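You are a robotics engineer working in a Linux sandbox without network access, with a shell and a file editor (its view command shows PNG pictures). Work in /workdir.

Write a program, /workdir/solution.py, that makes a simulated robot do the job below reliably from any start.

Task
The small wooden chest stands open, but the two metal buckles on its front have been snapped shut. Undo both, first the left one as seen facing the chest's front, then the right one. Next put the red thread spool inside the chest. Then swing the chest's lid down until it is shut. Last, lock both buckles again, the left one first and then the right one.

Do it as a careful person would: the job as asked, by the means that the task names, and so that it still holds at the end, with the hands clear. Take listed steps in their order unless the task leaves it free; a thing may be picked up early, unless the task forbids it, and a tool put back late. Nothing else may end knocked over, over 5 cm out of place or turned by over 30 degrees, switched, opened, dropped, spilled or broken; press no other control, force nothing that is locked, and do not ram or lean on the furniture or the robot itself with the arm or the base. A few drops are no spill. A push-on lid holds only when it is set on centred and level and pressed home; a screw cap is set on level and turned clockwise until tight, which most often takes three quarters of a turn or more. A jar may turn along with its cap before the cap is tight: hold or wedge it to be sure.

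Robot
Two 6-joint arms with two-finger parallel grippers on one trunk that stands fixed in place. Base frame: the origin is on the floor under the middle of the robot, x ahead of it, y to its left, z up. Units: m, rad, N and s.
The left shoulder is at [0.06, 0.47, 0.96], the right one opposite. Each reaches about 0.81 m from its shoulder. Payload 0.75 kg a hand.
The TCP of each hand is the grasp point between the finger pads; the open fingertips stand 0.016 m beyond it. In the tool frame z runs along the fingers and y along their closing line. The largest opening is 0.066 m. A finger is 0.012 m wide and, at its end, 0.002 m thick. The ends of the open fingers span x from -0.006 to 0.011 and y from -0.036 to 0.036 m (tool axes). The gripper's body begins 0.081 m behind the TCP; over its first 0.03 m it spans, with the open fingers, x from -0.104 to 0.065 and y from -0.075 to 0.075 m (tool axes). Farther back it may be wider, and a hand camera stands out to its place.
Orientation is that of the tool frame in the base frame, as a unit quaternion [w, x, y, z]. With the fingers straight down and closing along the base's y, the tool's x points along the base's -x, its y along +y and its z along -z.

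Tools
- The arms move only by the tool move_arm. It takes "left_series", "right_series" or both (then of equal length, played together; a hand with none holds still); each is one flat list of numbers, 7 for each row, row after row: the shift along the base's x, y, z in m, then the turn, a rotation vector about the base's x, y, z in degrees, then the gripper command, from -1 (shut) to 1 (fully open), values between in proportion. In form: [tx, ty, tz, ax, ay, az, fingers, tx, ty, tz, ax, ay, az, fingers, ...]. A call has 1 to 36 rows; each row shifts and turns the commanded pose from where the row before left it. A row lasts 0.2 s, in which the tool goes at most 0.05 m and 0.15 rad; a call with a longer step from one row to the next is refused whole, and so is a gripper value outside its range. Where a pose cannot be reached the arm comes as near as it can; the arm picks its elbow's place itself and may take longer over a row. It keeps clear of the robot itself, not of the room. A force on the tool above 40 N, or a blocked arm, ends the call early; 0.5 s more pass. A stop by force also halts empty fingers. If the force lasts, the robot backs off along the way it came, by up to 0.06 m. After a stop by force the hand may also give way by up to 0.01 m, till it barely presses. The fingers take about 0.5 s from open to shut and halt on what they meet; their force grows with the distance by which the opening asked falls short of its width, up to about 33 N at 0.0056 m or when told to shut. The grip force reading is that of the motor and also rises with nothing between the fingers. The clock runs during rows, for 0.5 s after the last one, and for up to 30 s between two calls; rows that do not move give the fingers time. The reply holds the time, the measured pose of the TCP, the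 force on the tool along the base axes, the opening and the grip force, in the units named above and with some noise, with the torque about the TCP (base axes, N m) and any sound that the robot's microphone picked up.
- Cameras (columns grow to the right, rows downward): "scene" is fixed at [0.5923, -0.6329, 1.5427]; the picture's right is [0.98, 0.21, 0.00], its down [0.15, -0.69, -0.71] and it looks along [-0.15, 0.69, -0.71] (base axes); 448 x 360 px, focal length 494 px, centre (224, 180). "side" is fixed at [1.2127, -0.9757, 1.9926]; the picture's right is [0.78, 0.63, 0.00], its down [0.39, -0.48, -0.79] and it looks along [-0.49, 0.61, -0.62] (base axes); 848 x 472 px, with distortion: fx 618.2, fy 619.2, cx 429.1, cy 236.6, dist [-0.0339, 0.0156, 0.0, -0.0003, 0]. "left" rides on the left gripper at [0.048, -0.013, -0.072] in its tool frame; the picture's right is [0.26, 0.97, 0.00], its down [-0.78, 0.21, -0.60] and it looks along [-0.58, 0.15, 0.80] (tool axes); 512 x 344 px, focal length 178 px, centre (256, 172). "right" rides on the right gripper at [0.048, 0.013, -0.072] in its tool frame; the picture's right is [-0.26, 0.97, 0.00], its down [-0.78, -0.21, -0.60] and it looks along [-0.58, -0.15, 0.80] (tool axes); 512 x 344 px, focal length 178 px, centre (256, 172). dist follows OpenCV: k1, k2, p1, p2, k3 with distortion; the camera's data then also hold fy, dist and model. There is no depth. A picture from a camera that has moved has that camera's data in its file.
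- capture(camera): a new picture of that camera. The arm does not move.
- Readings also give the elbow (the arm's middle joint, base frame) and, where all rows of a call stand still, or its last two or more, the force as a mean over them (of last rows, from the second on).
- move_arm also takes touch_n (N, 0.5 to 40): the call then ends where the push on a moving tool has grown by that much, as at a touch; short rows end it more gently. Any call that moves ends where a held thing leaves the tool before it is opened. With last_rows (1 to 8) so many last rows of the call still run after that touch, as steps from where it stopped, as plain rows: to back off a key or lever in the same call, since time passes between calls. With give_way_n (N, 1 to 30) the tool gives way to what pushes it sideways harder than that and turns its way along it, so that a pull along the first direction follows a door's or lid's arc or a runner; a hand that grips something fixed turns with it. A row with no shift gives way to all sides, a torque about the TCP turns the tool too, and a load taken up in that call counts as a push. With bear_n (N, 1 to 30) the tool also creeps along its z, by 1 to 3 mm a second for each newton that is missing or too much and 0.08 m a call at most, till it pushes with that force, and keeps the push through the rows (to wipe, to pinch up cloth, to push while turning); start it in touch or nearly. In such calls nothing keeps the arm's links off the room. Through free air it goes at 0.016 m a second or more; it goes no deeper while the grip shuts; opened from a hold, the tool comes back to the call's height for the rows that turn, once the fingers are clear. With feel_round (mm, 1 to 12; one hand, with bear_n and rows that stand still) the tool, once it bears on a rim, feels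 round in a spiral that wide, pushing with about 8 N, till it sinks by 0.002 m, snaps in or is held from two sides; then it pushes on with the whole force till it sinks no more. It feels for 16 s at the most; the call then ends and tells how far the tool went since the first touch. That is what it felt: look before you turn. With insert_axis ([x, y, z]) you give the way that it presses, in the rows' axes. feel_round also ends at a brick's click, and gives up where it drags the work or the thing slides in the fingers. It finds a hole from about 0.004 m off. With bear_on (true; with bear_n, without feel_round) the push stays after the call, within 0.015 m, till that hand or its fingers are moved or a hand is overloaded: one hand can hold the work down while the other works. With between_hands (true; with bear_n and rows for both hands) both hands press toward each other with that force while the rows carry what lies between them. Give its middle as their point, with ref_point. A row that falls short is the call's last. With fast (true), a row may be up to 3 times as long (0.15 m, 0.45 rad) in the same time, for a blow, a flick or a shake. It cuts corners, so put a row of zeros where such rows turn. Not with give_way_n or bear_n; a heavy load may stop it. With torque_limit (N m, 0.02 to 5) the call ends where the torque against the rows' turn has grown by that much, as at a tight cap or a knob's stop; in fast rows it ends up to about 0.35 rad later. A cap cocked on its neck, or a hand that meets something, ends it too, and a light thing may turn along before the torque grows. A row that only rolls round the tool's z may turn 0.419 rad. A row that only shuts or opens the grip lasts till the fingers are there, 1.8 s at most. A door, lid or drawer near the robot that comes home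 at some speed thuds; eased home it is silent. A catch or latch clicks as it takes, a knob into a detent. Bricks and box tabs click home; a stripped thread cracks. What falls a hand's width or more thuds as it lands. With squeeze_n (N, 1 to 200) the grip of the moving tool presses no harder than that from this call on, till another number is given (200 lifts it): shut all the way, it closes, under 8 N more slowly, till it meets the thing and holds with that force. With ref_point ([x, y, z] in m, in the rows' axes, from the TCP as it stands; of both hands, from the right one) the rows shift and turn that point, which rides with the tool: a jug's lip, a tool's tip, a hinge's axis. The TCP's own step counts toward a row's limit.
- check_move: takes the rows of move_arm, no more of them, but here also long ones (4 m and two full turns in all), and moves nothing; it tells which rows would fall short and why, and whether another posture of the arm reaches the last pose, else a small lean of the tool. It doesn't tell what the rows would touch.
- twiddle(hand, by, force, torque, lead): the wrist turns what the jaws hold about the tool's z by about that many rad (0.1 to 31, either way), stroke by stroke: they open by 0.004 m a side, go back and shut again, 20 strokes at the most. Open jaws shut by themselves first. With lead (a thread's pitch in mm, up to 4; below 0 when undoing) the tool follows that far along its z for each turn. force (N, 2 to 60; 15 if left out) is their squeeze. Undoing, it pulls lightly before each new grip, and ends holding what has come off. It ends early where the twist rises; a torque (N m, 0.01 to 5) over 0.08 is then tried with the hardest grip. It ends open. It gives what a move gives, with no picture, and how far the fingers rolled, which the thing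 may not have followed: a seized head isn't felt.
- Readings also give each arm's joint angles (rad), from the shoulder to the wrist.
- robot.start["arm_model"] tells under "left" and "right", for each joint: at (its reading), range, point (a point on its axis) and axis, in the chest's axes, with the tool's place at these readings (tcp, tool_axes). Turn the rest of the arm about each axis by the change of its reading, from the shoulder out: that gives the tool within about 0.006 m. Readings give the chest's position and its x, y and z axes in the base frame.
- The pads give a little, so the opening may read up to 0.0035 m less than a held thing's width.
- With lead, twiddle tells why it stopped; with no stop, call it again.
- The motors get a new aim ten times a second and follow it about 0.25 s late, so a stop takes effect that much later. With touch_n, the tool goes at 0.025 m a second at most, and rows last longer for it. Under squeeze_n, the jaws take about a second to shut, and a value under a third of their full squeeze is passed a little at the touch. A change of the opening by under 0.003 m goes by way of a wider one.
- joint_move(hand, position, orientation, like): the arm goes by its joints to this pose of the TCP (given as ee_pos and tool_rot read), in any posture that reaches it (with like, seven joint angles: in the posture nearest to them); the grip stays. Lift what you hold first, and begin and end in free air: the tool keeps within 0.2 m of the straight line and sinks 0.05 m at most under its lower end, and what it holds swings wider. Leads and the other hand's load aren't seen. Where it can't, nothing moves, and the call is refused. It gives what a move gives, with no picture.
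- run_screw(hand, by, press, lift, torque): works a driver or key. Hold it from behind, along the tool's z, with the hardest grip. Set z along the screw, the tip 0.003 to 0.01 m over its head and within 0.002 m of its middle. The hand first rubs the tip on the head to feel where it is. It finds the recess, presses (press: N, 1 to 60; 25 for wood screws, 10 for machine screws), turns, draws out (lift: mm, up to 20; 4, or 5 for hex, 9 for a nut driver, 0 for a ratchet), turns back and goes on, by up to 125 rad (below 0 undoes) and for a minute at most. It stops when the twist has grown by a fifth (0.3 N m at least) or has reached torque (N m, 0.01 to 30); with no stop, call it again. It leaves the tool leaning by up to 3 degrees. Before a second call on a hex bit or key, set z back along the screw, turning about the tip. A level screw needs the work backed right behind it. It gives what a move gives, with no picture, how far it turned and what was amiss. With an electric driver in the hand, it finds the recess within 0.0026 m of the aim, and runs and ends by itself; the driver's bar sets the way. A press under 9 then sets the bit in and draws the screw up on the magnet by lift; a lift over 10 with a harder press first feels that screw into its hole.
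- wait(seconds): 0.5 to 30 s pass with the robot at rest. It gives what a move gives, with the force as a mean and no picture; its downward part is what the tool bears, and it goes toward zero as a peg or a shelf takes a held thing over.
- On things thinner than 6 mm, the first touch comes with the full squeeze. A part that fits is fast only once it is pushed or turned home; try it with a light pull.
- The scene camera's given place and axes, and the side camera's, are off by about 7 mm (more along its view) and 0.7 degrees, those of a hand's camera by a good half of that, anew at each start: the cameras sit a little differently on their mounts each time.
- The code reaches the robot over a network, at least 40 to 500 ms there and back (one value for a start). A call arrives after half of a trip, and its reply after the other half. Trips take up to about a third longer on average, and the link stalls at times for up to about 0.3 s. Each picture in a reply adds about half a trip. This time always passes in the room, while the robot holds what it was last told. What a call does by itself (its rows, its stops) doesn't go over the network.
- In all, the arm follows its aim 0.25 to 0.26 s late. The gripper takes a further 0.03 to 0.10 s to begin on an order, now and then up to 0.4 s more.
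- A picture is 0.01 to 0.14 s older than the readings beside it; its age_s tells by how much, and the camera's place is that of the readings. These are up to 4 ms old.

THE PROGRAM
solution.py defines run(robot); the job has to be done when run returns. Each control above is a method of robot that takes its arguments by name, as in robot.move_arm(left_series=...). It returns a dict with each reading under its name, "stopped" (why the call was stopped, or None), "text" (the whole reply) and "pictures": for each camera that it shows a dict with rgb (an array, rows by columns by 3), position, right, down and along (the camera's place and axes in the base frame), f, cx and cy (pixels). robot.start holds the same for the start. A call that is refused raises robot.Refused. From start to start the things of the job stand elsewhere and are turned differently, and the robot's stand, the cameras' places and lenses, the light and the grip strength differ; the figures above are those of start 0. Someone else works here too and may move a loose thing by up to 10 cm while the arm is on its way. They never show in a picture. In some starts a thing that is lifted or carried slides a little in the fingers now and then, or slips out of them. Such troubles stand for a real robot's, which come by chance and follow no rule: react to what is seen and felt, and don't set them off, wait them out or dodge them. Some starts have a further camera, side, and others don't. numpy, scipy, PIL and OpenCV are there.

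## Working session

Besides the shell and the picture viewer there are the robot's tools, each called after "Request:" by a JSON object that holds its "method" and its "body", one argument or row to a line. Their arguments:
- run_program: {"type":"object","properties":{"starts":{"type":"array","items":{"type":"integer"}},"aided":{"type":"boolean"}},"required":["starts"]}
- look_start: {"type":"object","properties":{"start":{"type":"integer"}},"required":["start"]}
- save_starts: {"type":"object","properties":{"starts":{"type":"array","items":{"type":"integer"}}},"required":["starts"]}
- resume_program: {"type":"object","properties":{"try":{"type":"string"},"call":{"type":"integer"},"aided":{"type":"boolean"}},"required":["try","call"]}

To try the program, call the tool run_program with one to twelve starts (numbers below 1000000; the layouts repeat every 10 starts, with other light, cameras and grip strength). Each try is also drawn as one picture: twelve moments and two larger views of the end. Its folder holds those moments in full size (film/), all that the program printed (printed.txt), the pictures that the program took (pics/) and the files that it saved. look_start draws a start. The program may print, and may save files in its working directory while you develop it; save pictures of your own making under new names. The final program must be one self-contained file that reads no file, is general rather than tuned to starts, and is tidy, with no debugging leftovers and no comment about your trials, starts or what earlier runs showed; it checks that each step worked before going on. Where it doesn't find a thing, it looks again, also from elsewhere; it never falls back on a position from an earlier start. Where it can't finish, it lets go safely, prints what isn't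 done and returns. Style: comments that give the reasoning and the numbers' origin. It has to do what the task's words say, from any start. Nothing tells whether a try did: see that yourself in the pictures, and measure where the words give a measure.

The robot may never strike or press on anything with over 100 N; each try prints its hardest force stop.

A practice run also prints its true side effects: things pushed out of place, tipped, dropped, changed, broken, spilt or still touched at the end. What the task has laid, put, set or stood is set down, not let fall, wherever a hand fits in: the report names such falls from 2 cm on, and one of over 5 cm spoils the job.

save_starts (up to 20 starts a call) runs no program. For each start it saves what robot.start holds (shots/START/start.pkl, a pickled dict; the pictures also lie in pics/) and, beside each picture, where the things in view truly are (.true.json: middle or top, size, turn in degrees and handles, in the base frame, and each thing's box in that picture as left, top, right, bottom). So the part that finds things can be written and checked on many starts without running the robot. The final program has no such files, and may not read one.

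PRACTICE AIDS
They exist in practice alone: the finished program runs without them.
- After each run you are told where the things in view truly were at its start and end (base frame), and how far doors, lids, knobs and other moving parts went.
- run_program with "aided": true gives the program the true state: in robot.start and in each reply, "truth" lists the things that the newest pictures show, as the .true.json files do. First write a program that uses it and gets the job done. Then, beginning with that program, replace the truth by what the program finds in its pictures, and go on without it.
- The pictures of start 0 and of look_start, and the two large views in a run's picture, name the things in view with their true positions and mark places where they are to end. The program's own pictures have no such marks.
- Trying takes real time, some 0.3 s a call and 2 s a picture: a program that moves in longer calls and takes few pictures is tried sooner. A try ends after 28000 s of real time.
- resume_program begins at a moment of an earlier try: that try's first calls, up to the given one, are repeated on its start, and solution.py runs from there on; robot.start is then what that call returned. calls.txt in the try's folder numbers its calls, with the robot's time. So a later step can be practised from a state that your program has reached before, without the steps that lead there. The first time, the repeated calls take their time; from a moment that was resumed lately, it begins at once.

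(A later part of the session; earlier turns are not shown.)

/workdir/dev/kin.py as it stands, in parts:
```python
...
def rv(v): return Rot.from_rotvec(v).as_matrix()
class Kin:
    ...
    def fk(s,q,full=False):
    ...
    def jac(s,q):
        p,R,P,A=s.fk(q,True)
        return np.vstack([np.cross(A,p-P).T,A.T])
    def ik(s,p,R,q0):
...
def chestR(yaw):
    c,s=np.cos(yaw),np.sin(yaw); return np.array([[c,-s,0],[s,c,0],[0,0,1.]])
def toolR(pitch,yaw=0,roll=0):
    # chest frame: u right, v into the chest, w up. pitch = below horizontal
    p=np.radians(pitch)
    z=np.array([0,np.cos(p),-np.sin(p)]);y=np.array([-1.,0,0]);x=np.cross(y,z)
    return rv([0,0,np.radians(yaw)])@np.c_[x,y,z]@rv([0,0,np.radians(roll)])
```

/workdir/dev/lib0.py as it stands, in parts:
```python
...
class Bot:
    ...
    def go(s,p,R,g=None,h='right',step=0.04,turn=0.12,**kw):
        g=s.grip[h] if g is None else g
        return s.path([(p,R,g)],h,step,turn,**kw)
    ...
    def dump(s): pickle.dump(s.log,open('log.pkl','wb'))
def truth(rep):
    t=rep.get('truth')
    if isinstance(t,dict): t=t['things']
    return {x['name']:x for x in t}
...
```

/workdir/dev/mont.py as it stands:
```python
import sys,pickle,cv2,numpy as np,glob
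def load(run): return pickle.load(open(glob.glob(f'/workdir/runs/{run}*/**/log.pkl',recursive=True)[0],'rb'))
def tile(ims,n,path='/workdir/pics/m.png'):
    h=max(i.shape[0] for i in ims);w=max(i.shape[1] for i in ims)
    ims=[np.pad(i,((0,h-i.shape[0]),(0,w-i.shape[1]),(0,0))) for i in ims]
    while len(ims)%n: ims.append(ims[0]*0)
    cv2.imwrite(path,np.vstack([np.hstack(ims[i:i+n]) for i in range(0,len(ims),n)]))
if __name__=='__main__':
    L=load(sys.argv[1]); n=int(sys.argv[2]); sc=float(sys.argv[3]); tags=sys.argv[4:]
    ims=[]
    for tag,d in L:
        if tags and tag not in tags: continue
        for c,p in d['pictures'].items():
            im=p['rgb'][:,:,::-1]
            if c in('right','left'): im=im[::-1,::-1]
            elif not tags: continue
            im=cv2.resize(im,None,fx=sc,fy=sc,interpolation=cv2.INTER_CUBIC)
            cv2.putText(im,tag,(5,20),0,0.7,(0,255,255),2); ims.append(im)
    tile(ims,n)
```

View /workdir/pics/m.png

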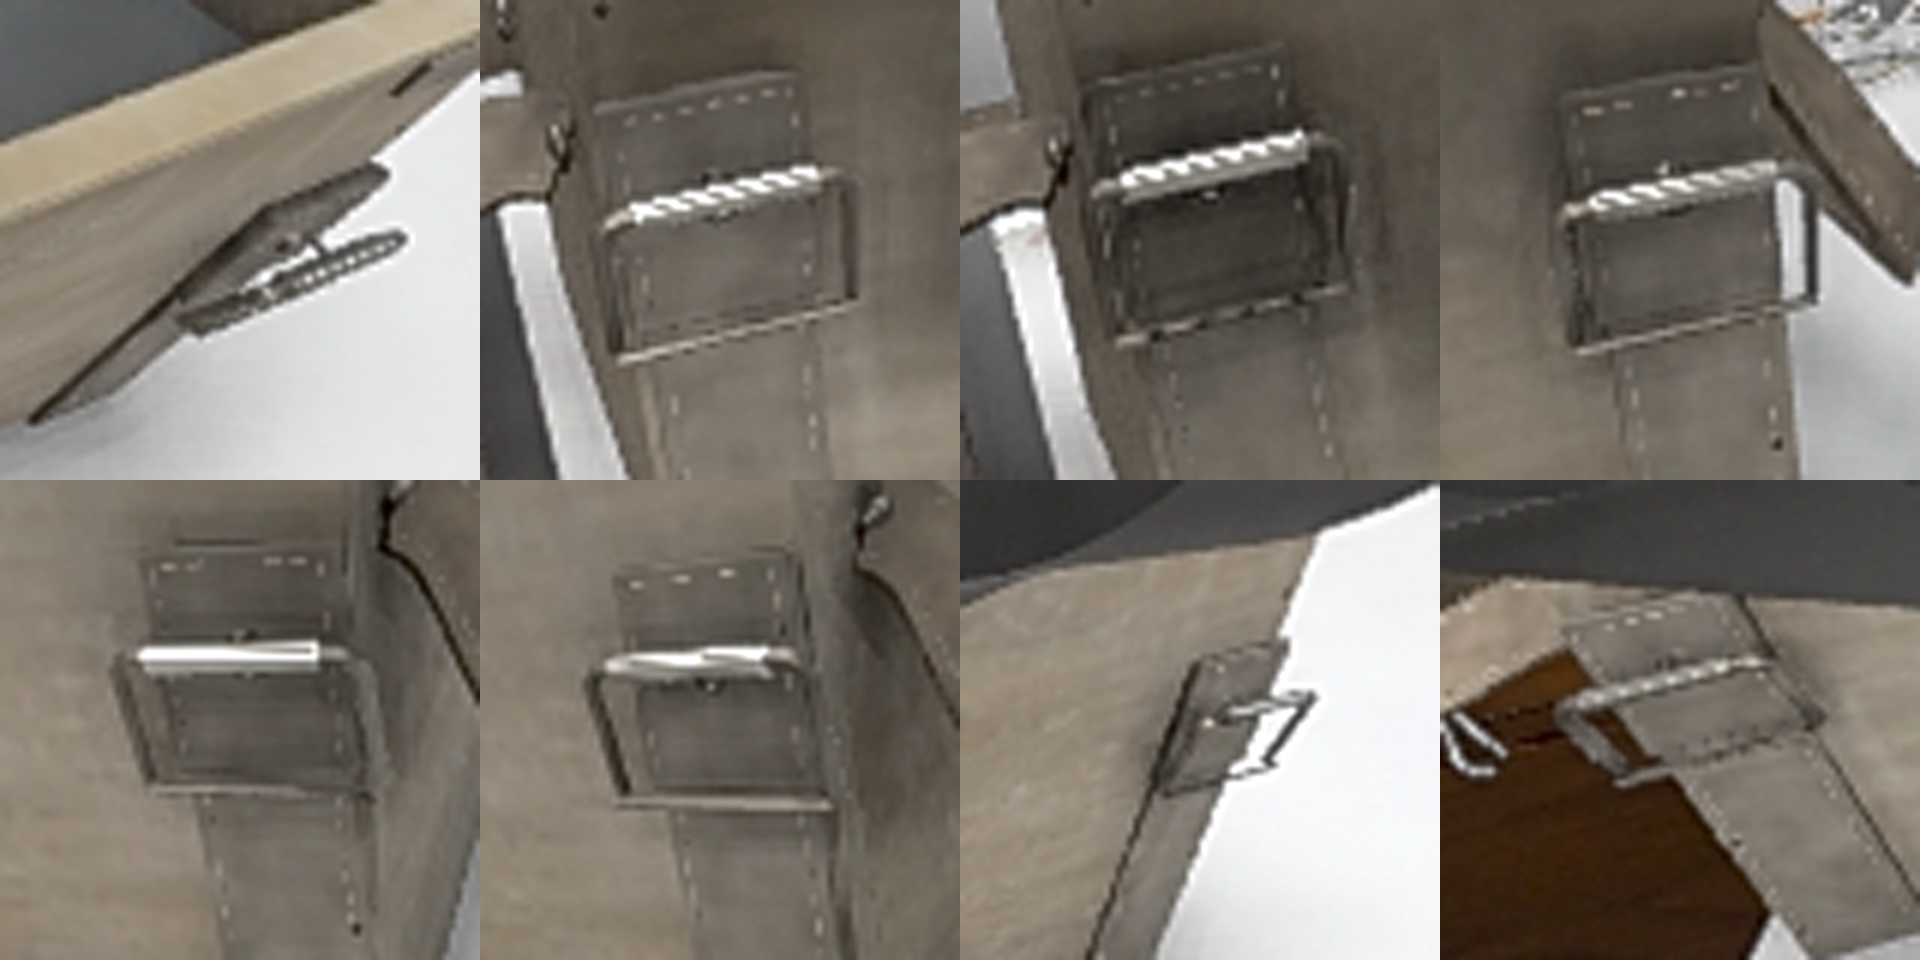

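```bash
cd /workdir/dev && cat > vis0.py <<'EOF'
from kin import *
import cv2
def camT(p): return np.array(p['position'],float),np.c_[p['right'],p['down'],p['along']]
def ortho(R):
    U,_,V=np.linalg.svd(R); return U@V
def proj(p,pos,R,X):
    c=(np.atleast_2d(X)-pos)@R
    x=c[:,:2]/np.maximum(c[:,2:],1e-4)
    if p.get('dist') is not None:
        r2=(x**2).sum(1,keepdims=True);k=p['dist'];x=x*(1+k[0]*r2+k[1]*r2**2+k[4]*r2**3)
    return x*[p['f'],p.get('fy',p['f'])]+[p['cx']-.5,p['cy']-.5],c[:,2]
def box(u0,u1,v0,v1,w0,w1):
    S=[]
    for v in(v0,v1):
        for w in (w0,w1): S.append([(u0,v,w),(u1,v,w)])
    for u in(u0,u1):
        for w in (w0,w1): S.append([(u,v0,w),(u,v1,w)])
        for v in (v0,v1): S.append([(u,v,w0),(u,v,w1)])
    return np.array(S,float)
def lidX(X,a,piv=np.array([0,0.088,0.147])):
    return (X-piv)@rv([-np.radians(a),0,0]).T+piv
def draw(p,pos,R,S,sc=2,col=(0,255,0),im=None):
    if im is None: im=cv2.resize(p['rgb'][:,:,::-1],None,fx=sc,fy=sc,interpolation=cv2.INTER_CUBIC)
    for s in S:
        X=s[0]+np.linspace(0,1,20)[:,None]*(s[1]-s[0])
        x,z=proj(p,pos,R,X)
        x=((x+.5)*sc-.5)[z>0.01]
        if len(x)>1 and np.abs(x).max()<1e5: cv2.polylines(im,[(x*16).astype(np.int32)],False,col,1,cv2.LINE_AA,4)
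    return im
EOF
python3 -c "
from mont import *
from vis0 import *
L=dict(load('003'))
C=chestR(np.radians(-45));o=np.array([0.565,-0.029,0.76])
S=np.r_[box(-.181,.181,-.0885,.0885,0,.147),lidX(box(-.181,.181,-.0885,.0885,.147,.196),95)]
ims=[]
for tag in ['a','in','b','f']:
    p=L[tag]['pictures']['right'];pos,R=camT(p)
    ims.append(draw(p,C.T@(pos-o),C.T@R,S)[::-1,::-1])
tile(ims,2)
"
```

```text
(no output)
```

View /workdir/pics/m.png

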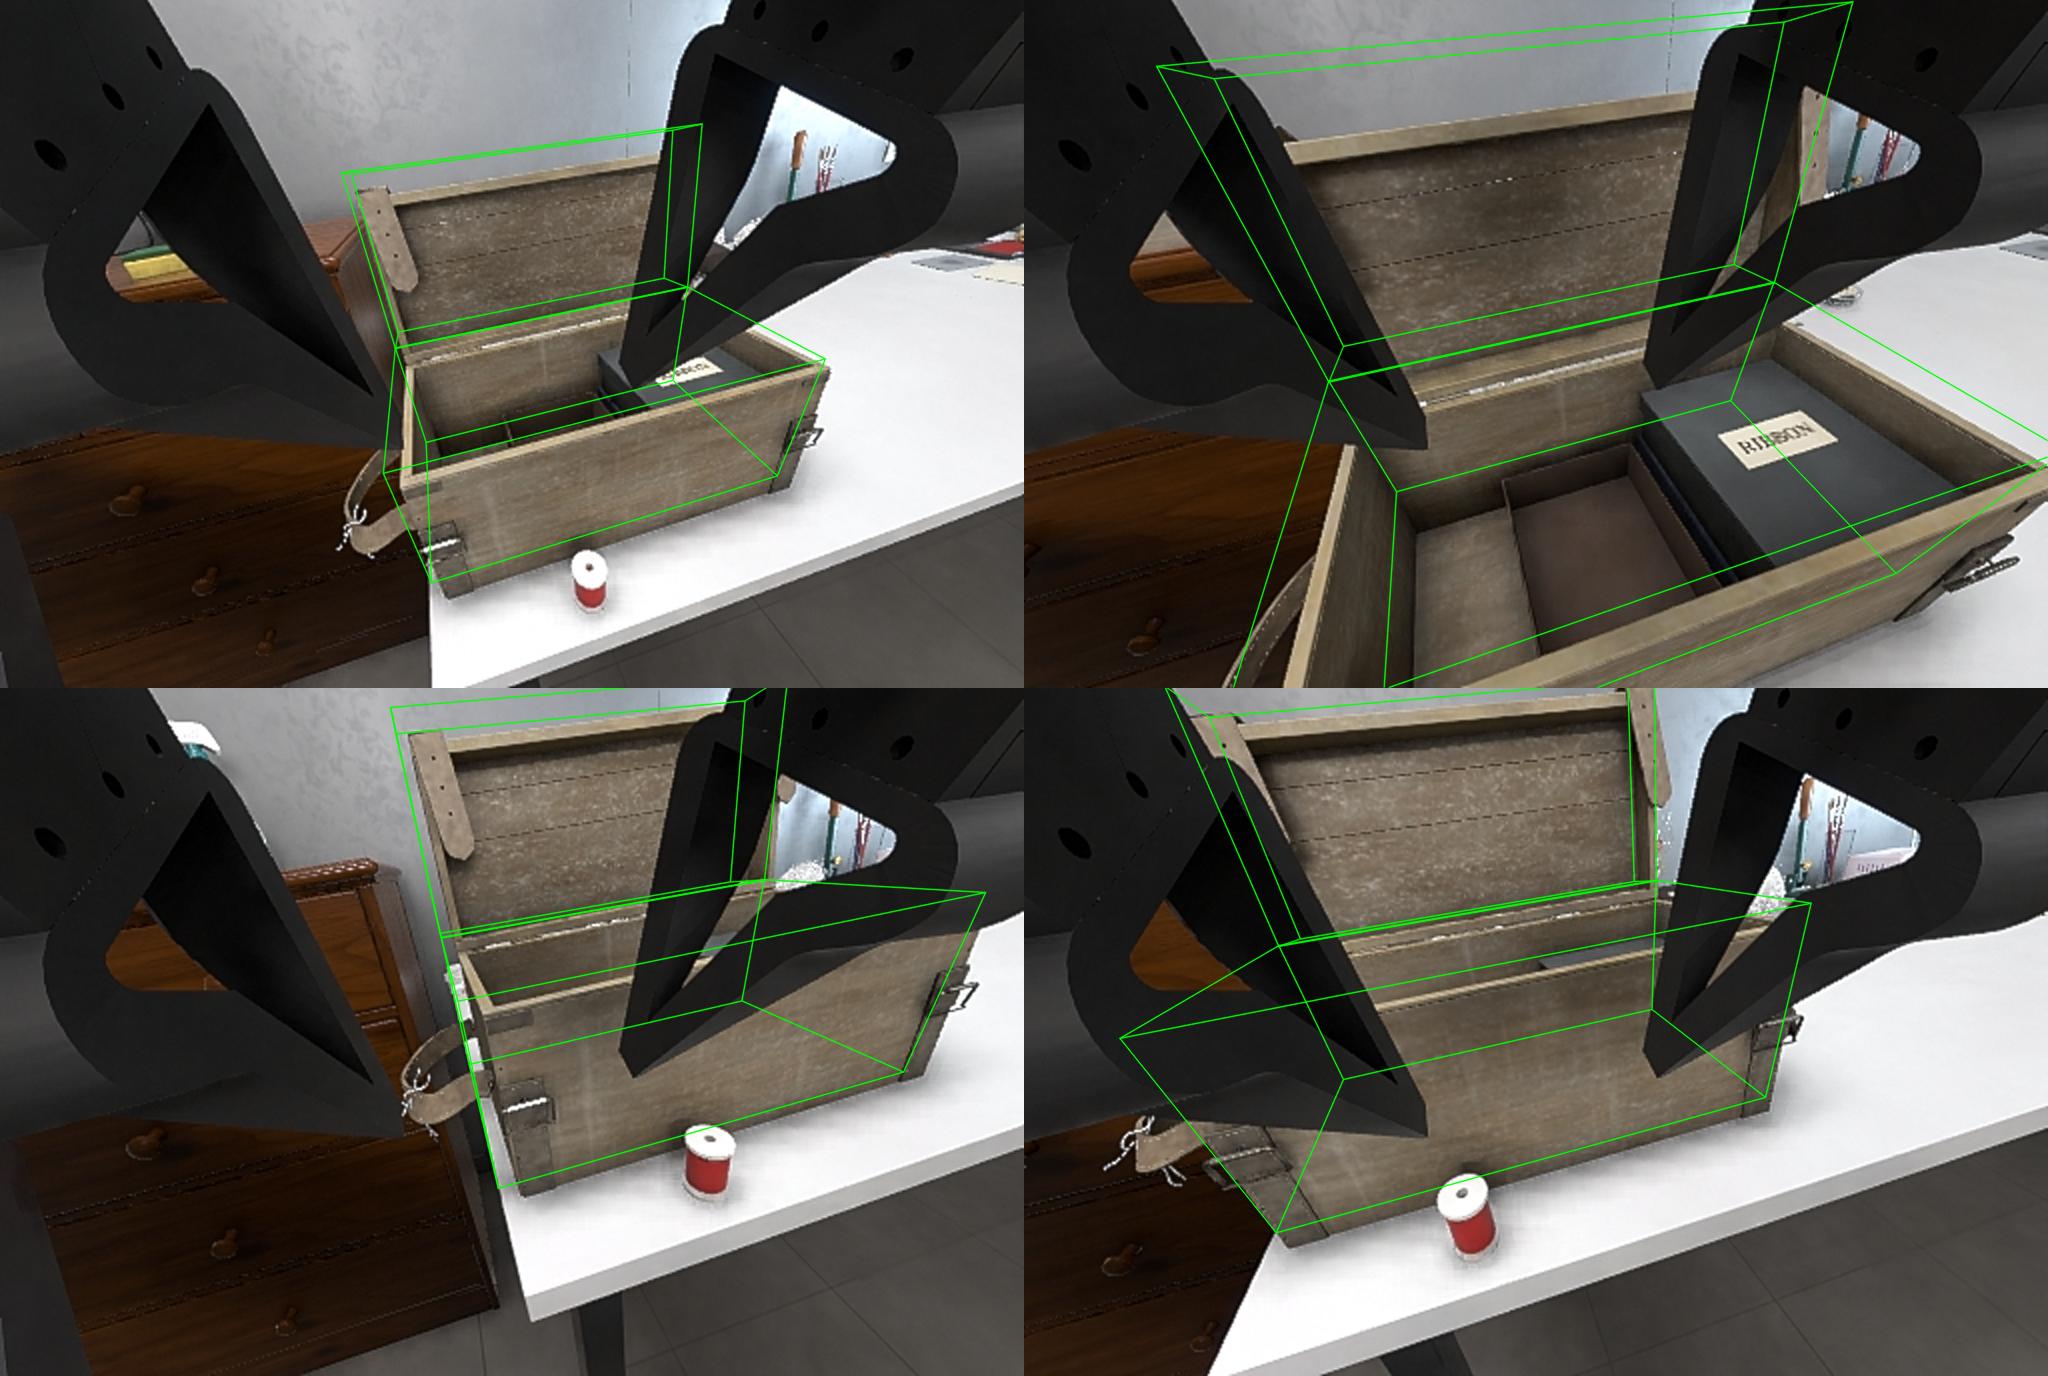

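```bash
cd /workdir/dev && cat > e2.py <<'EOF'
def run(robot):
    b=Bot(robot); T=truth(robot.start)
    C=chestR(np.radians(T['wooden chest']['yaw'])); o=np.r_[T['wooden chest']['centre'][:2],0.76]
    W=lambda *a:o+C@np.array(a)
    rng=np.random.default_rng(0)
    def rec(tag):
        d={k:v for k,v in b.last.items() if k not in('truth','text')}; d['cmd']=b.cmd['right']; b.log.append((tag,d))
    p=W(-0.1,-0.2,0.25);R=C@toolR(65)
    q=Rot.from_matrix(R).as_quat()
    b.last=robot.joint_move(hand='right',position=list(p),orientation=[q[3],*q[:3]]); b.cmd['right']=(p,R); print(b.last['text']); rec('jm')
    for u in (-0.166,0.166):
        b.go(W(u,-0.17,0.2),R); rec('t')
        for k in range(25):
            b.go(W(u,-0.17,0.14)+rng.uniform(-1,1,3)*0.025,rv(rng.uniform(-1,1,3)*0.06)@R); rec('r')
        b.go(W(u,-0.17,0.14),R); rec('t')
        for ax in (1,2):
            x=np.array([u,-0.17,0.14])
            for sg in (1,-1,-1,1):
                for k in range(5):
                    x[ax]+=sg*0.004
                    b.go(W(*x),R); rec(f's{ax}')
        for k in range(3):
            b.last=robot.wait(seconds=1); rec('w')
    b.log.append(('start',{'arm_model':robot.start['arm_model']}))
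    b.dump()
EOF
cat kin.py lib0.py e2.py > ../solution.py
```

```text
(no output)
```

Request:
{"method": "run_program", "body": {
  "starts": [0,1],
  "aided": true
}}

```text
start 0: the program ran to its end; ended at 154 s after 141 calls; force stops 0; side effects: none; picture: runs/004_start0/film.png
truly, at the start (base frame, m): left chest buckle middle [0.382, 0.023, 0.842], turned to 170.0 degrees (shut 170.0, open 0.0); right chest buckle middle [0.617, -0.212, 0.842], turned to 170.0 degrees (shut 170.0, open 0.0); thread spool middle [0.439, -0.073, 0.781], turned -19.0 degrees; wooden chest middle [0.565, -0.029, 0.833], turned -45.0 degrees; chest lid middle [0.65, 0.056, 0.992], turned to 95.0 degrees (shut 0.0, open 95.0); sponge middle [0.46, 0.544, 1.029]; water jug middle [0.346, 0.714, 1.085], turned 155.0 degrees; top right pine drawer middle [0.525, 0.592, 0.872], slid to 0.0 (shut 0.0, open 0.3); left lid strap middle [0.52, 0.154, 1.039], turned to 88.0 degrees (shut 0.0, open -100.0); kettle switch middle [0.227, 0.881, 1.051], turned to 0.0 degrees (shut 0.0, open 14.0); left chest handle middle [0.391, 0.109, 0.845], turned to -0.2 degrees (shut -50.0, open 78.0); spray bottle trigger middle [0.582, 0.8, 1.238], turned to -0.0 degrees (shut 0.0, open 20.0)
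truly, at the end (base frame, m): left chest buckle middle [0.382, 0.023, 0.842], turned to 170.0 degrees (shut 170.0, open 0.0); right chest buckle middle [0.617, -0.212, 0.842], turned to 170.0 degrees (shut 170.0, open 0.0); thread spool middle [0.439, -0.073, 0.781], turned -19.0 degrees; wooden chest middle [0.565, -0.029, 0.833], turned -45.0 degrees; chest lid middle [0.65, 0.056, 0.992], turned to 95.0 degrees (shut 0.0, open 95.0); right chest handle middle [0.692, -0.192, 0.829], turned to -50.0 degrees (shut -50.0, open 78.0); notions box lid middle [0.641, -0.104, 0.863], turned -45.0 degrees; notions box lid middle [0.641, -0.104, 0.811], turned -45.0 degrees; sponge middle [0.46, 0.544, 1.029]; water jug middle [0.346, 0.714, 1.085], turned 155.0 degrees; notions box middle [0.548, -0.01, 0.793], turned -45.0 degrees; right lid strap middle [0.758, -0.084, 1.04], turned to 88.0 degrees (shut 0.0, open -100.0); top right pine drawer middle [0.525, 0.592, 0.872], slid to 0.0 (shut 0.0, open 0.3); left lid strap middle [0.52, 0.154, 1.039], turned to 88.0 degrees (shut 0.0, open -100.0); charm organiser right clip middle [0.823, 0.033, 0.788], turned to -0.0 degrees (shut 0.0, open 100.0); left chest handle middle [0.391, 0.109, 0.845], turned to -0.2 degrees (shut -50.0, open 78.0)
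truly, parts that move: left chest buckle turns from 170 (shut) to 0 (open) degrees: 170 at the start, 170 to 170 on the way, 170 at the end; right chest buckle turns from 170 (shut) to 0 (open) degrees: 170 at the start, 170 to 170 on the way, 170 at the end; chest lid turns from 0 (shut) to 95 (open) degrees: 95 at the start, 95 to 95 on the way, 95 at the end; top right pine drawer slides from 0 (shut) to 300 (open) mm: 0 at the start, 0 to 0 on the way, 0 at the end; left lid strap turns from 0 (shut) to -100 (open) degrees: 88 at the start, 88 to 88 on the way, 88 at the end; kettle switch turns from 0 (shut) to 14 (open) degrees: 0 at the start, 0 to 0 on the way, 0 at the end; left chest handle turns from -50 (shut) to 78 (open) degrees: -0.2 at the start, -0.2 to -0.2 on the way, -0.2 at the end; spray bottle trigger turns from 0 (shut) to 20 (open) degrees: -0 at the start, -0 to -0 on the way, -0 at the end
time_s: 2.2
left_ee_pos: [0.3004, 0.4705, 1.1584]
left_tool_rot: [-0.003, 0.001, 1.0, 0.0]
left_wrist_force: [-1.2, 1.2, -1.6]
left_torque: [-0.08, -0.25, -0.04]
left_finger_gap: 0.0657
left_grasp_force: 0.0
left_joint angles: [-0.002, -0.337, 0.0, 1.583, 0.0, 1.901, -0.005]
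left_elbow: [0.0159, 0.4676, 1.2627]
right_ee_pos: [0.3516, -0.0977, 0.9932]
right_tool_rot: [0.18, -0.374, 0.907, 0.076]
right_wrist_force: [10.1, 15.2, 2.4]
right_torque: [-0.27, 0.34, -0.03]
right_finger_gap: 0.0659
right_grasp_force: 0.1
right_joint angles: [0.929, 0.155, 0.0, 1.651, -0.065, 0.948, 0.173]
right_elbow: [0.1228, -0.3876, 1.2454]
chest position: [-0.0001, 0.0, 0.96]
chest axes: [[1.0, 0.0, 0.0], [0.0, 1.0, 0.0], [0.0, 0.0, 1.0]]

start 1: the program ran to its end; ended at 131 s after 141 calls; force stops 0; side effects: none; picture: runs/004_start1/film.png
truly, at the start (base frame, m): left chest buckle middle [0.417, 0.059, 0.842], turned to 170.0 degrees (shut 170.0, open 0.0); right chest buckle middle [0.652, -0.177, 0.842], turned to 170.0 degrees (shut 170.0, open 0.0); thread spool middle [0.537, -0.122, 0.781], turned -174.0 degrees; wooden chest middle [0.601, 0.007, 0.833], turned -45.0 degrees; chest lid middle [0.685, 0.091, 0.992], turned to 95.0 degrees (shut 0.0, open 95.0); sponge middle [0.495, 0.58, 1.029]; water jug middle [0.382, 0.75, 1.085], turned 155.0 degrees; left lid strap middle [0.555, 0.19, 1.039], turned to 88.0 degrees (shut 0.0, open -100.0); top right pine drawer middle [0.56, 0.628, 0.872], slid to 0.0 (shut 0.0, open 0.3)
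truly, at the end (base frame, m): left chest buckle middle [0.417, 0.059, 0.842], turned to 170.0 degrees (shut 170.0, open 0.0); right chest buckle middle [0.652, -0.177, 0.842], turned to 170.0 degrees (shut 170.0, open 0.0); thread spool middle [0.537, -0.122, 0.781], turned -174.0 degrees; wooden chest middle [0.601, 0.007, 0.833], turned -45.0 degrees; chest lid middle [0.685, 0.091, 0.992], turned to 95.0 degrees (shut 0.0, open 95.0); right chest handle middle [0.728, -0.157, 0.829], turned to -50.0 degrees (shut -50.0, open 78.0); notions box lid middle [0.677, -0.069, 0.863], turned -45.0 degrees; sponge middle [0.495, 0.58, 1.029]; notions box middle [0.583, 0.025, 0.793], turned -45.0 degrees; water jug middle [0.382, 0.75, 1.085], turned 155.0 degrees; right lid strap middle [0.793, -0.049, 1.04], turned to 88.0 degrees (shut 0.0, open -100.0); left lid strap middle [0.555, 0.19, 1.039], turned to 88.0 degrees (shut 0.0, open -100.0); charm organiser right clip middle [0.859, 0.068, 0.788], turned to -0.0 degrees (shut 0.0, open 100.0); left chest handle middle [0.426, 0.145, 0.845], turned to -0.2 degrees (shut -50.0, open 78.0); top right pine drawer middle [0.56, 0.628, 0.872], slid to 0.0 (shut 0.0, open 0.3)
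truly, parts that move: left chest buckle turns from 170 (shut) to 0 (open) degrees: 170 at the start, 170 to 170 on the way, 170 at the end; right chest buckle turns from 170 (shut) to 0 (open) degrees: 170 at the start, 170 to 170 on the way, 170 at the end; chest lid turns from 0 (shut) to 95 (open) degrees: 95 at the start, 95 to 95 on the way, 95 at the end; left lid strap turns from 0 (shut) to -100 (open) degrees: 88 at the start, 88 to 88 on the way, 88 at the end; top right pine drawer slides from 0 (shut) to 300 (open) mm: 0 at the start, 0 to 0 on the way, 0 at the end; left chest handle turns from -50 (shut) to 78 (open) degrees: -0.2 at the start, -0.2 to -0.2 on the way, -0.2 at the end; right chest handle turns from -50 (shut) to 78 (open) degrees: -50 at the start, -50 to -50 on the way, -50 at the end; right lid strap turns from 0 (shut) to -100 (open) degrees: 88 at the start, 88 to 88 on the way, 88 at the end
time_s: 2.0
left_ee_pos: [0.3005, 0.4706, 1.1834]
left_tool_rot: [-0.003, 0.0, 1.0, 0.0]
left_wrist_force: [-2.1, -2.5, -4.0]
left_torque: [0.1, -0.34, 0.03]
left_finger_gap: 0.066
left_grasp_force: 0.0
left_joint angles: [-0.002, -0.305, 0.0, 1.468, 0.0, 1.986, -0.003]
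left_elbow: [0.0269, 0.468, 1.2651]
right_ee_pos: [0.3892, -0.0651, 1.0072]
right_tool_rot: [0.196, -0.369, 0.905, 0.082]
right_wrist_force: [4.0, 3.5, 8.0]
right_torque: [-0.28, 0.29, -0.1]
right_finger_gap: 0.0659
right_grasp_force: 0.0
right_joint angles: [0.908, 0.288, 0.0, 1.421, -0.061, 1.009, 0.154]
right_elbow: [0.1491, -0.3598, 1.2319]
chest position: [-0.0, 0.0, 0.9599]
chest axes: [[1.0, 0.0, 0.0], [0.0, 1.0, 0.0], [0.0, 0.0, 1.0]]
```

```bash
cd /workdir/dev; ls ../runs; cat > a2.py <<'EOF'
from mont import *
from kin import *
np.set_printoptions(precision=1,suppress=True,linewidth=180)
L=load(sys.argv[1]); K=Kin(L[-1][1]['arm_model']['right'])
C=chestR(np.radians(-45))
D=[];Tq=[]
for i,(tag,d) in enumerate(L[:-1]):
    q=np.array(d['right_joint angles'])[K.idx]
    qc,e=K.ik(*d['cmd'],q)
    tau=K.jac(q).T@np.r_[d['right_wrist_force'],d['right_torque']]
    D.append(q-qc);Tq.append(tau)
    if i<72: print(tag,'dq',(q-qc)*1000,'tau',tau*10,'err',C.T@(d['right_ee_pos']-d['cmd'][0])*1000,'cmd',C.T@(d['cmd'][0]-L[0][1]['cmd'][0])*1000)
D=np.array(D);Tq=np.array(Tq)
np.set_printoptions(precision=4)
for j in range(6):
    for sl in (slice(0,71),slice(71,None)):
        a=np.polyfit(Tq[sl,j],D[sl,j],1);print(j,a,np.std(np.polyval(a,Tq[sl,j])-D[sl,j]).round(4),D[sl,j].min().round(4),D[sl,j].max().round(4))
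EOF
python3 a2.py 004
```

```text
002_start0
003_start0
004_start0
004_start1
jm dq [-2.3  2.4  2.3  1.3  3.4  7.9] tau [ -5.7 -35.3 -38.   -1.9 -11.9   0.9] err [ 1.2 -0.7 -2.8] cmd [0. 0. 0.]
t dq [-4.1  3.4 16.   3.8  5.3 -4.8] tau [-4.9 22.5 65.5  2.2 43.8  0.2] err [ 3.4 -4.3 -8.1] cmd [-66.  30. -50.]
r dq [ 2.9  2.6  0.9 -0.1  4.3  0.8] tau [  7.4 -33.1 -29.5   0.1  -7.8  -0.5] err [-1.5 -1.6 -2.2] cmd [ -53.    26.7 -133. ]
r dq [ -4.   19.5  19.6   3.1   5.1 -10.1] tau [-0.2 26.4 50.9  0.5 30.2 -0.6] err [  3.4  -7.3 -18.4] cmd [ -70.3   41.9 -107.8]
r dq [ 4.1 41.9  0.1 -1.8 -1.4  5.4] tau [  6.8   5.2 -47.    0.2 -38.   -0.3] err [ -1.4  -2.5 -23.8] cmd [-36.9  26.1 -98.5]
r dq [-3.1  6.3 -8.4  5.2 15.1 -6.9] tau [  1.9 -31.4 -30.8  -0.5  -8.9   0.3] err [ 1.3 -0.2 -1.1] cmd [ -70.3   20.2 -133.6]
r dq [ 3.4 50.7  7.5 -7.7  4.5  7.9] tau [-3.  40.  17.9 -0.8  0.2 -0.2] err [  0.5  -5.3 -31.2] cmd [-57.8  30.  -85.1]
r dq [ -7.1  -0.4  -3.4  13.3   9.4 -14.7] tau [ -6.5 -33.8 -32.8  -1.8  -9.5   0.7] err [ 2.5 -0.5 -0.4] cmd [ -55.4   32.7 -128.2]
r dq [ -2.9   1.6  26.2   3.  -13.1   1.3] tau [-13.   21.8  66.3   0.5  40.5   0.2] err [ 2.1 -4.2 -9.7] cmd [-80.3  43.3 -88.3]
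r dq [ 4.5 49.  -1.2 -6.6  3.3 10.5] tau [  9.5   3.3 -53.9  -0.9 -33.3  -0.3] err [ -0.2  -4.1 -26.8] cmd [ -56.9   27.6 -115.4]
r dq [ -3.    0.6  29.8  -2.  -18.2  -2.2] tau [-8.3 20.6 66.5  1.4 40.2 -0.1] err [ 3.2 -4.  -9.6] cmd [-92.5  27.1 -95.6]
r dq [  1.9  50.7  -5.8  10.    6.2 -11. ] tau [  3.4   0.4 -56.2  -1.9 -33.7   0.3] err [ -0.9  -3.3 -25.9] cmd [ -59.4   11.8 -112.5]
r dq [ 1.   5.  15.   0.3 -0.3  0.7] tau [ 1.6  1.8 26.   0.7 18.6 -0.4] err [ 1.2 -5.2 -7.9] cmd [ -58.7   16.  -130.5]
r dq [ -3.3  -1.1  26.3  -1.  -16.5   3.9] tau [-5.9 19.6 63.9  0.6 38.  -0.4] err [ 2.8 -4.4 -8.3] cmd [ -92.3   35.  -116.7]
r dq [ 3.2  9.1 12.  -4.4 12.1  6.2] tau [-6.7 14.8 61.3 -0.3 42.9 -0.3] err [ 1.  -6.  -9.9] cmd [ -84.2   44.  -110. ]
r dq [ 0.2 45.3  4.1  2.9  0.5  0.8] tau [  7.8  -3.5 -64.3  -0.4 -42.4  -0.4] err [  0.5  -4.3 -27.9] cmd [-48.7  44.5 -97.1]
r dq [-5.3 47.3 -1.1  5.9  9.2 -5.5] tau [  5.8   2.6 -58.3  -0.5 -37.6   0.6] err [  3.3  -3.8 -27.1] cmd [-77.3  35.3 -99.4]
r dq [  3.2  -4.2  35.2  -4.8 -18.3   2.9] tau [ 7.4 22.3 66.   0.9 37.9 -0.4] err [ 0.1 -6.7 -8.8] cmd [ -67.4   61.7 -134.3]
r dq [ -2.9  46.7   2.2   6.1 -11.9  -7.7] tau [  4.4   0.4 -56.5  -0.7 -43.    0.5] err [  1.   -0.7 -26.6] cmd [-95.1  34.3 -90.5]
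r dq [ 3.6  3.6 19.8 -2.6  1.   5.3] tau [-2.2 11.5 59.4  1.1 41.9 -0.3] err [-1.1 -6.4 -9.4] cmd [ -70.3   55.6 -121.7]
r dq [ -2.4  45.7   5.4   4.  -14.7  -1. ] tau [  3.7  -1.  -59.1  -1.6 -45.7   0.4] err [  0.9  -1.6 -26.8] cmd [ -90.4   22.  -104.3]
r dq [  7.9  28.3  24.5 -11.8  -9.   15.5] tau [ 2.7 34.7 45.8  2.6 19.6 -0.3] err [ -1.5  -6.9 -23.9] cmd [-57.3  39.6 -88.5]
r dq [-2.2 49.1 -6.6  7.6 14.  -7.7] tau [  2.3  -3.1 -57.4  -2.2 -36.8   0.3] err [  1.5  -2.8 -26. ] cmd [-69.   22.  -86.7]
r dq [ 4.4  5.8 19.8 -6.4 -2.   6.1] tau [ 2.3 19.3 62.5  2.7 39.6  0.2] err [-0.7 -6.  -9.1] cmd [ -42.6   34.  -128.8]
r dq [-4.7  3.2 21.1 -1.1 -9.1 -0.2] tau [-1.5 13.5 62.1  0.7 37.3 -0.3] err [ 3.7 -4.2 -8.9] cmd [ -57.2   43.1 -120.6]
r dq [ 2.5 38.2 -0.  -1.3 -6.4 -5.2] tau [  3.8  -0.8 -33.5   1.  -26.4   0.5] err [ -1.7  -1.6 -21.5] cmd [ -45.2   41.6 -107.4]
r dq [-6.7  9.1 -7.4 11.6 10.4 -9.9] tau [ -5.3 -34.  -35.   -1.5 -11.5   0.7] err [ 2.5 -0.  -4. ] cmd [ -83.8   41.2 -132.8]
t dq [  2.9  45.8   6.6   2.9 -15.4  -2.7] tau [  7.7   6.3 -53.5   0.6 -41.2   0.4] err [ -1.4  -3.2 -27.3] cmd [ -66.   30. -110.]
s1 dq [  2.9  29.2  28.4   0.4 -13.2   1.9] tau [ 7.2 39.9 44.2  4.1 15.2  0.1] err [ -0.2  -8.2 -25.7] cmd [ -66.   34. -110.]
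s1 dq [ 2.  16.4 20.5 -1.1 -8.2 -0.5] tau [-1.  28.1 55.7  1.3 27.6 -0.5] err [  0.7  -5.7 -16.2] cmd [ -66.   38. -110.]
s1 dq [ 2.   3.5 22.1 -1.6 -9.4  1. ] tau [-3.5 19.1 62.4  1.3 35.3 -0.2] err [-0.  -4.8 -9. ] cmd [ -66.   42. -110.]
s1 dq [ 2.   1.3 24.   0.  -9.8  1.4] tau [ 3.3 20.6 67.6  3.1 38.8 -0.2] err [-0.2 -5.1 -8.5] cmd [ -66.   46. -110.]
s1 dq [ 1.9  0.  25.4 -1.3 -8.6  2.8] tau [-1.7 17.2 64.2  1.5 38.1 -0.5] err [-0.1 -5.4 -8. ] cmd [ -66.   50. -110.]
s1 dq [-0.  13.3  2.   1.   1.2 -1.6] tau [  1.6 -33.  -44.5  -1.5 -19.    0. ] err [ 0.  -1.6 -8.5] cmd [ -66.   46. -110.]
s1 dq [-2.  26.5  3.1  3.4  1.6 -6. ] tau [  4.5 -15.5 -48.4  -0.4 -26.8   0.3] err [  1.2  -2.6 -16.4] cmd [ -66.   42. -110.]
s1 dq [-4.  39.4  1.5  2.9 -0.2 -5.5] tau [ -0.3 -11.2 -58.2  -2.1 -34.3   0.2] err [  2.1  -3.  -23.2] cmd [ -66.   38. -110.]
s1 dq [-6.1 49.2  0.4  5.4  0.8 -8.1] tau [  2.3  -2.7 -62.   -1.3 -39.6   0.4] err [  3.1  -3.3 -27.7] cmd [ -66.   34. -110.]
s1 dq [-6.1 47.8  1.6  3.9  0.6 -5.7] tau [ -0.   -1.  -61.3  -2.  -38.7   0.3] err [  3.3  -3.5 -26.9] cmd [ -66.   30. -110.]
s1 dq [-6.2 46.3  4.2  5.5 -1.9 -7.4] tau [  2.7  -0.6 -58.4  -1.  -36.5   0.6] err [  3.6  -3.7 -26.6] cmd [ -66.   26. -110.]
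s1 dq [-5.4 44.6  4.1  4.1 -0.6 -5.2] tau [  1.    0.6 -58.9  -1.8 -37.1   0.2] err [  2.9  -4.2 -25.7] cmd [ -66.   22. -110.]
s1 dq [-3.5 44.8  2.4  3.8  0.6 -5. ] tau [ -3.8   3.1 -58.1  -2.6 -36.4   0.7] err [  2.4  -3.8 -25.4] cmd [ -66.   18. -110.]
s1 dq [-2.8 45.9 -0.1  4.5  3.5 -3.9] tau [ -3.   -2.3 -59.7  -2.9 -35.8   0.3] err [  2.1  -3.4 -25.4] cmd [ -66.   14. -110.]
s1 dq [-3.  43.9  1.8  3.2  3.2 -3.9] tau [ -4.    5.  -54.9  -2.5 -34.3   0.5] err [  2.1  -3.7 -24.4] cmd [ -66.   10. -110.]
s1 dq [-0.8 31.9 21.9  0.5 -6.5 -0.9] tau [-4.2 41.2 41.6  1.3 14.3  0.2] err [  2.   -7.5 -23.9] cmd [ -66.   14. -110.]
s1 dq [ 1.5 17.8 23.4 -0.2 -9.5  1. ] tau [-0.  31.7 50.9  2.  21.7 -0.2] err [  0.9  -6.7 -17.8] cmd [ -66.   18. -110.]
s1 dq [ 3.6  5.6 23.2 -0.9 -8.6  1.8] tau [ 3.1 20.8 58.2  3.  29.8 -0.5] err [  0.   -6.1 -11.4] cmd [ -66.   22. -110.]
s1 dq [ 2.8  2.3 23.2 -0.5 -9.9  1.6] tau [-4.  18.5 63.4  1.2 34.6 -0.2] err [ 0.  -5.3 -8.7] cmd [ -66.   26. -110.]
s1 dq [  0.9   0.8  25.6   0.9 -11.5   1.3] tau [-0.9 18.7 63.3  2.1 34.6 -0.5] err [ 0.3 -5.  -8.6] cmd [ -66.   30. -110.]
s2 dq [  0.9   6.8  24.4  -0.7 -12.    1.5] tau [-3.7 20.4 59.8  1.3 32.  -0.3] err [  1.   -5.5 -11.5] cmd [ -66.   30. -106.]
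s2 dq [  0.9  11.7  28.3  -0.2 -11.7   1.7] tau [ 0.5 26.7 57.5  1.7 28.5 -0.5] err [  1.1  -6.4 -15.4] cmd [ -66.   30. -102.]
s2 dq [  0.9  16.4  29.4  -0.8 -14.4   1.9] tau [-2.7 35.  56.   1.7 25.4 -0. ] err [  1.2  -6.6 -18.3] cmd [-66.  30. -98.]
s2 dq [  0.9  20.   25.7  -0.2 -11.2   1.1] tau [-0.6 29.7 46.9  1.4 20.6 -0.4] err [  1.   -6.3 -19.6] cmd [-66.  30. -94.]
s2 dq [ 0.9 24.5 25.2  0.3 -9.1  1.2] tau [-4.  39.  50.   1.  20.2 -0.1] err [  1.3  -6.1 -21.9] cmd [-66.  30. -90.]
s2 dq [ 0.9 20.  16.7 -0.2  1.8 -0.9] tau [ 0.8 16.5 28.5  1.2 17.7 -0.1] err [  1.2  -5.8 -17.2] cmd [-66.  30. -94.]
s2 dq [ 0.9 15.4 10.4  1.2  3.6 -3.1] tau [  5.6 -10.7 -19.7   0.8  -7.8   0.3] err [  0.5  -4.1 -12.4] cmd [-66.  30. -98.]
s2 dq [ 0.9 10.7  4.3  2.8  2.3 -5.3] tau [  7.7 -22.4 -35.9   0.6 -15.2   0.2] err [ 0.  -2.  -7.8] cmd [ -66.   30. -102.]
s2 dq [-1.1  6.8  5.4  4.3  2.  -5.5] tau [  0.1 -31.2 -40.4  -1.  -15.7   0.4] err [-0.1 -2.2 -5.6] cmd [ -66.   30. -106.]
s2 dq [-1.1  1.8  8.6  2.9  0.5 -4.7] tau [  4.8 -38.2 -36.7   0.2 -10.8   0.2] err [-0.  -2.5 -3.5] cmd [ -66.   30. -110.]
s2 dq [-1.1 -1.3  8.1  2.5 -0.9 -1. ] tau [ -2.2 -36.1 -34.1  -1.8  -9.6   0. ] err [ 0.  -2.2 -2.3] cmd [ -66.   30. -114.]
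s2 dq [ 0.9 -1.5  7.8  2.2  0.5 -2.4] tau [ -2.2 -34.8 -31.9  -1.4  -8.4   0.7] err [-0.  -2.1 -1.7] cmd [ -66.   30. -118.]
s2 dq [ 0.9  2.1  4.7  2.   1.9 -0.7] tau [ -0.9 -35.7 -34.5  -1.  -10.    0.5] err [-0.1 -1.5 -2.4] cmd [ -66.   30. -122.]
s2 dq [ 0.9  1.6  2.7  2.7  2.2 -1.1] tau [ -1.  -33.7 -34.3  -1.3 -10.3   0.3] err [-0.2 -1.5 -2.2] cmd [ -66.   30. -126.]
s2 dq [ 0.9  2.   2.   2.5  1.4 -2.6] tau [  0.3 -35.3 -31.9  -1.2  -8.4   0.1] err [-0.4 -1.3 -1.9] cmd [ -66.   30. -130.]
s2 dq [ 0.9  7.6  8.8  0.7 -8.8 -0.1] tau [  0.5 -14.6  -7.3  -0.2  -3.2   0.1] err [-0.3 -1.5 -6.2] cmd [ -66.   30. -126.]
s2 dq [ 0.9 13.1 13.7 -1.  -8.1  2.3] tau [-2.   7.9 18.7 -0.1  7.7 -0.4] err [  0.6  -3.3 -11.3] cmd [ -66.   30. -122.]
s2 dq [  0.9  18.5  18.8  -0.8 -10.5   3.6] tau [ 1.8 16.3 29.8  1.6 12.4  0. ] err [  0.9  -4.7 -15.6] cmd [ -66.   30. -118.]
s2 dq [ 0.9 23.7 20.1 -1.5 -7.9  4. ] tau [-2.9 39.6 54.2  1.3 22.4 -0.3] err [  1.   -6.2 -19.5] cmd [ -66.   30. -114.]
s2 dq [  0.9  28.8  22.6  -1.1 -10.4   2.3] tau [ 0.3 40.3 49.   2.  18.4 -0.4] err [  1.3  -6.4 -22.5] cmd [ -66.   30. -110.]
w dq [ 0.9 28.8 16.6 -1.1 -8.5  2.3] tau [ 0.4 36.9 47.7  2.  18.9 -0.3] err [  1.1  -5.5 -20.8] cmd [ -66.   30. -110.]
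w dq [ 0.9 26.8 15.6 -1.1 -6.5  2.3] tau [ 7.4 26.3 34.2  2.8 13.  -0.4] err [  0.9  -5.  -20.2] cmd [ -66.   30. -110.]
w dq [ 0.9 26.8 13.6 -1.1 -6.5  2.3] tau [-0.5 22.6 30.4  0.9 11.9 -0.1] err [  0.7  -4.8 -19.4] cmd [ -66.   30. -110.]
t dq [  1.7  -1.4  28.6  -3.1 -10.7   0.3] tau [ 4.1 27.1 70.5 -4.5 45.   0.1] err [-2.5 -3.7 -9.3] cmd [266.  30. -50.]
0 [ 0.0022 -0.0003] 0.003 -0.0071 0.0079
0 [ 0.     -0.0008] 0.0029 -0.0067 0.0053
1 [0.0014 0.0194] 0.0177 -0.0042 0.0507
1 [-0.0007  0.0232] 0.0197 -0.0068 0.056
2 [0.002  0.0112] 0.0046 -0.0084 0.0352
2 [0.0021 0.0105] 0.005 -0.013 0.0396
3 [-0.0141  0.0014] 0.0033 -0.0118 0.0133
3 [-0.0055 -0.0026] 0.0038 -0.0147 0.0078
4 [-0.0012 -0.0031] 0.0072 -0.0183 0.0151
4 [-0.0016 -0.0002] 0.0053 -0.0166 0.0143
5 [-0.074  -0.0006] 0.0043 -0.0147 0.0155
5 [-0.057  -0.0032] 0.005 -0.0121 0.0125
```

```bash
cd /workdir/dev && cat > a3.py <<'EOF'
from mont import *
from kin import *
from scipy.optimize import least_squares
np.set_printoptions(precision=1,suppress=True,linewidth=180)
for run in ('004_start0','004_start1'):
    L=load(run); K=Kin(L[-1][1]['arm_model']['right'])
    Q=[];QC=[];F=[];E=[];tags=[]
    for i,(tag,d) in enumerate(L[:-1]):
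        q=np.array(d['right_joint angles'])[K.idx]
        p=np.array(d['right_ee_pos']); R=Rot.from_quat(np.roll(d['right_tool_rot'],-1)).as_matrix()
        E.append(K.fk(q)[0]-p)
        qc,e=K.ik(*d['cmd'],q); Q.append(q);QC.append(qc);F.append(np.r_[d['right_wrist_force'],d['right_torque']]);tags.append(tag)
    Q=np.array(Q);QC=np.array(QC);F=np.array(F);E=np.array(E)
    print('fk err mean',E.mean(0)*1000,'std',E.std(0)*1000)
    for sl in (range(2,71),range(73,141)):
        sl=[i for i in sl if tags[i]!='w']
        out=[]
        for j in range(6):
            f=lambda x:np.array([np.clip(Q[i-1,j],QC[i,j]+x[0],QC[i,j]+x[1])-Q[i,j] for i in sl])
            d=(Q-QC)[sl,j]
            r=least_squares(f,[np.percentile(d,15),np.percentile(d,85)])
            out.append((*r.x*1000,r.fun.std()*1000))
        print(Q[sl].mean(0)*100);print(np.array(out).T)
    # force model
    for lam in (0,0.01,0.03,0.05,0.1):
        sl=list(range(2,69))
        A=[];y=[]
        for i in sl:
            J=K.jac(Q[i])[:3]; P=np.linalg.solve(J@J.T+lam**2*np.eye(3),J)
            A.append(np.c_[P*(Q[i]-QC[i]),np.eye(3)]);y.append(F[i,:3])
        A=np.vstack(A);y=np.concatenate(y);x=np.linalg.lstsq(A,y,rcond=None)[0];print(lam,x,(A@x-y).std())
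EOF
python3 a3.py
```

```text
fk err mean [-0.   0.1  0. ] std [0.3 0.3 0.4]
[106.8  40.1 166.5 -17.9  69.6  39.6]
[[-2.   3.5 -2.6 -4.  -1.7 -3.1]
 [ 4.5 40.7 16.1  3.7  9.7  5.6]
 [ 1.2  1.5  3.1  3.1  3.3  4. ]]
[ 31.3  50.1 149.7  27.2  79.9 -62.8]
[[-2.6  1.9  0.1 -7.  -6.7 -3.4]
 [ 2.3 41.6 20.5 -0.2  5.3  4.8]
 [ 1.2  1.8  3.4  2.8  3.7  2.9]]
0 [     60.7     116.2     553.9     586.5     218.2 -297097.6       3.        5.        3.3] 3.1400513054103425
0.01 [     60.7     116.4     554.8     586.7     218.5 -297139.6       3.        5.        3.3] 3.1386160254182287
0.03 [     60.9     117.7     561.4     588.3     221.1 -297419.8       3.        5.1       3.4] 3.1272630009072016
0.05 [     61.4     120.3     574.6     591.3     226.2 -297689.9       3.        5.1       3.5] 3.1052427297574154
0.1 [     64.2     132.3     634.6     600.1     248.8 -294275.8       3.1       5.3       4. ] 3.0139371062975875
fk err mean [-0.1 -0.  -0.1] std [0.3 0.3 0.4]
[103.7  55.2 141.7 -14.3  78.6  33.1]
[[ -4.2   1.3   1.1  -1.9 -11.   -5.8]
 [  2.9  46.8  24.4   5.6   3.5   3.2]
 [  1.3   2.2   4.1   2.7   3.9   3.1]]
[ 35.7  65.9 122.7  22.7  90.1 -53.8]
[[-3.8  0.3 -0.8 -6.  -6.9 -6.9]
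 [ 2.5 49.3 25.4  0.6  6.6  1.8]
 [ 1.3  3.2  4.9  2.8  3.5  3.4]]
0 [     25.      112.6     614.5     301.1     311.9 -412910.5       6.3       9.6       3.6] 3.725904995524598
0.01 [     25.      112.8     615.4     301.6     312.4 -413517.        6.3       9.7       3.6] 3.7245932011774054
0.03 [     25.3     114.2     623.2     306.      316.1 -418402.7       6.3       9.7       3.7] 3.7142616678810834
0.05 [     25.9     117.      638.5     314.9     323.6 -428346.3       6.3       9.7       3.9] 3.694460949345516
0.1 [     28.3     130.3     708.4     356.5     356.8 -477654.4       6.5       9.9       4.7] 3.6165013218718336
```

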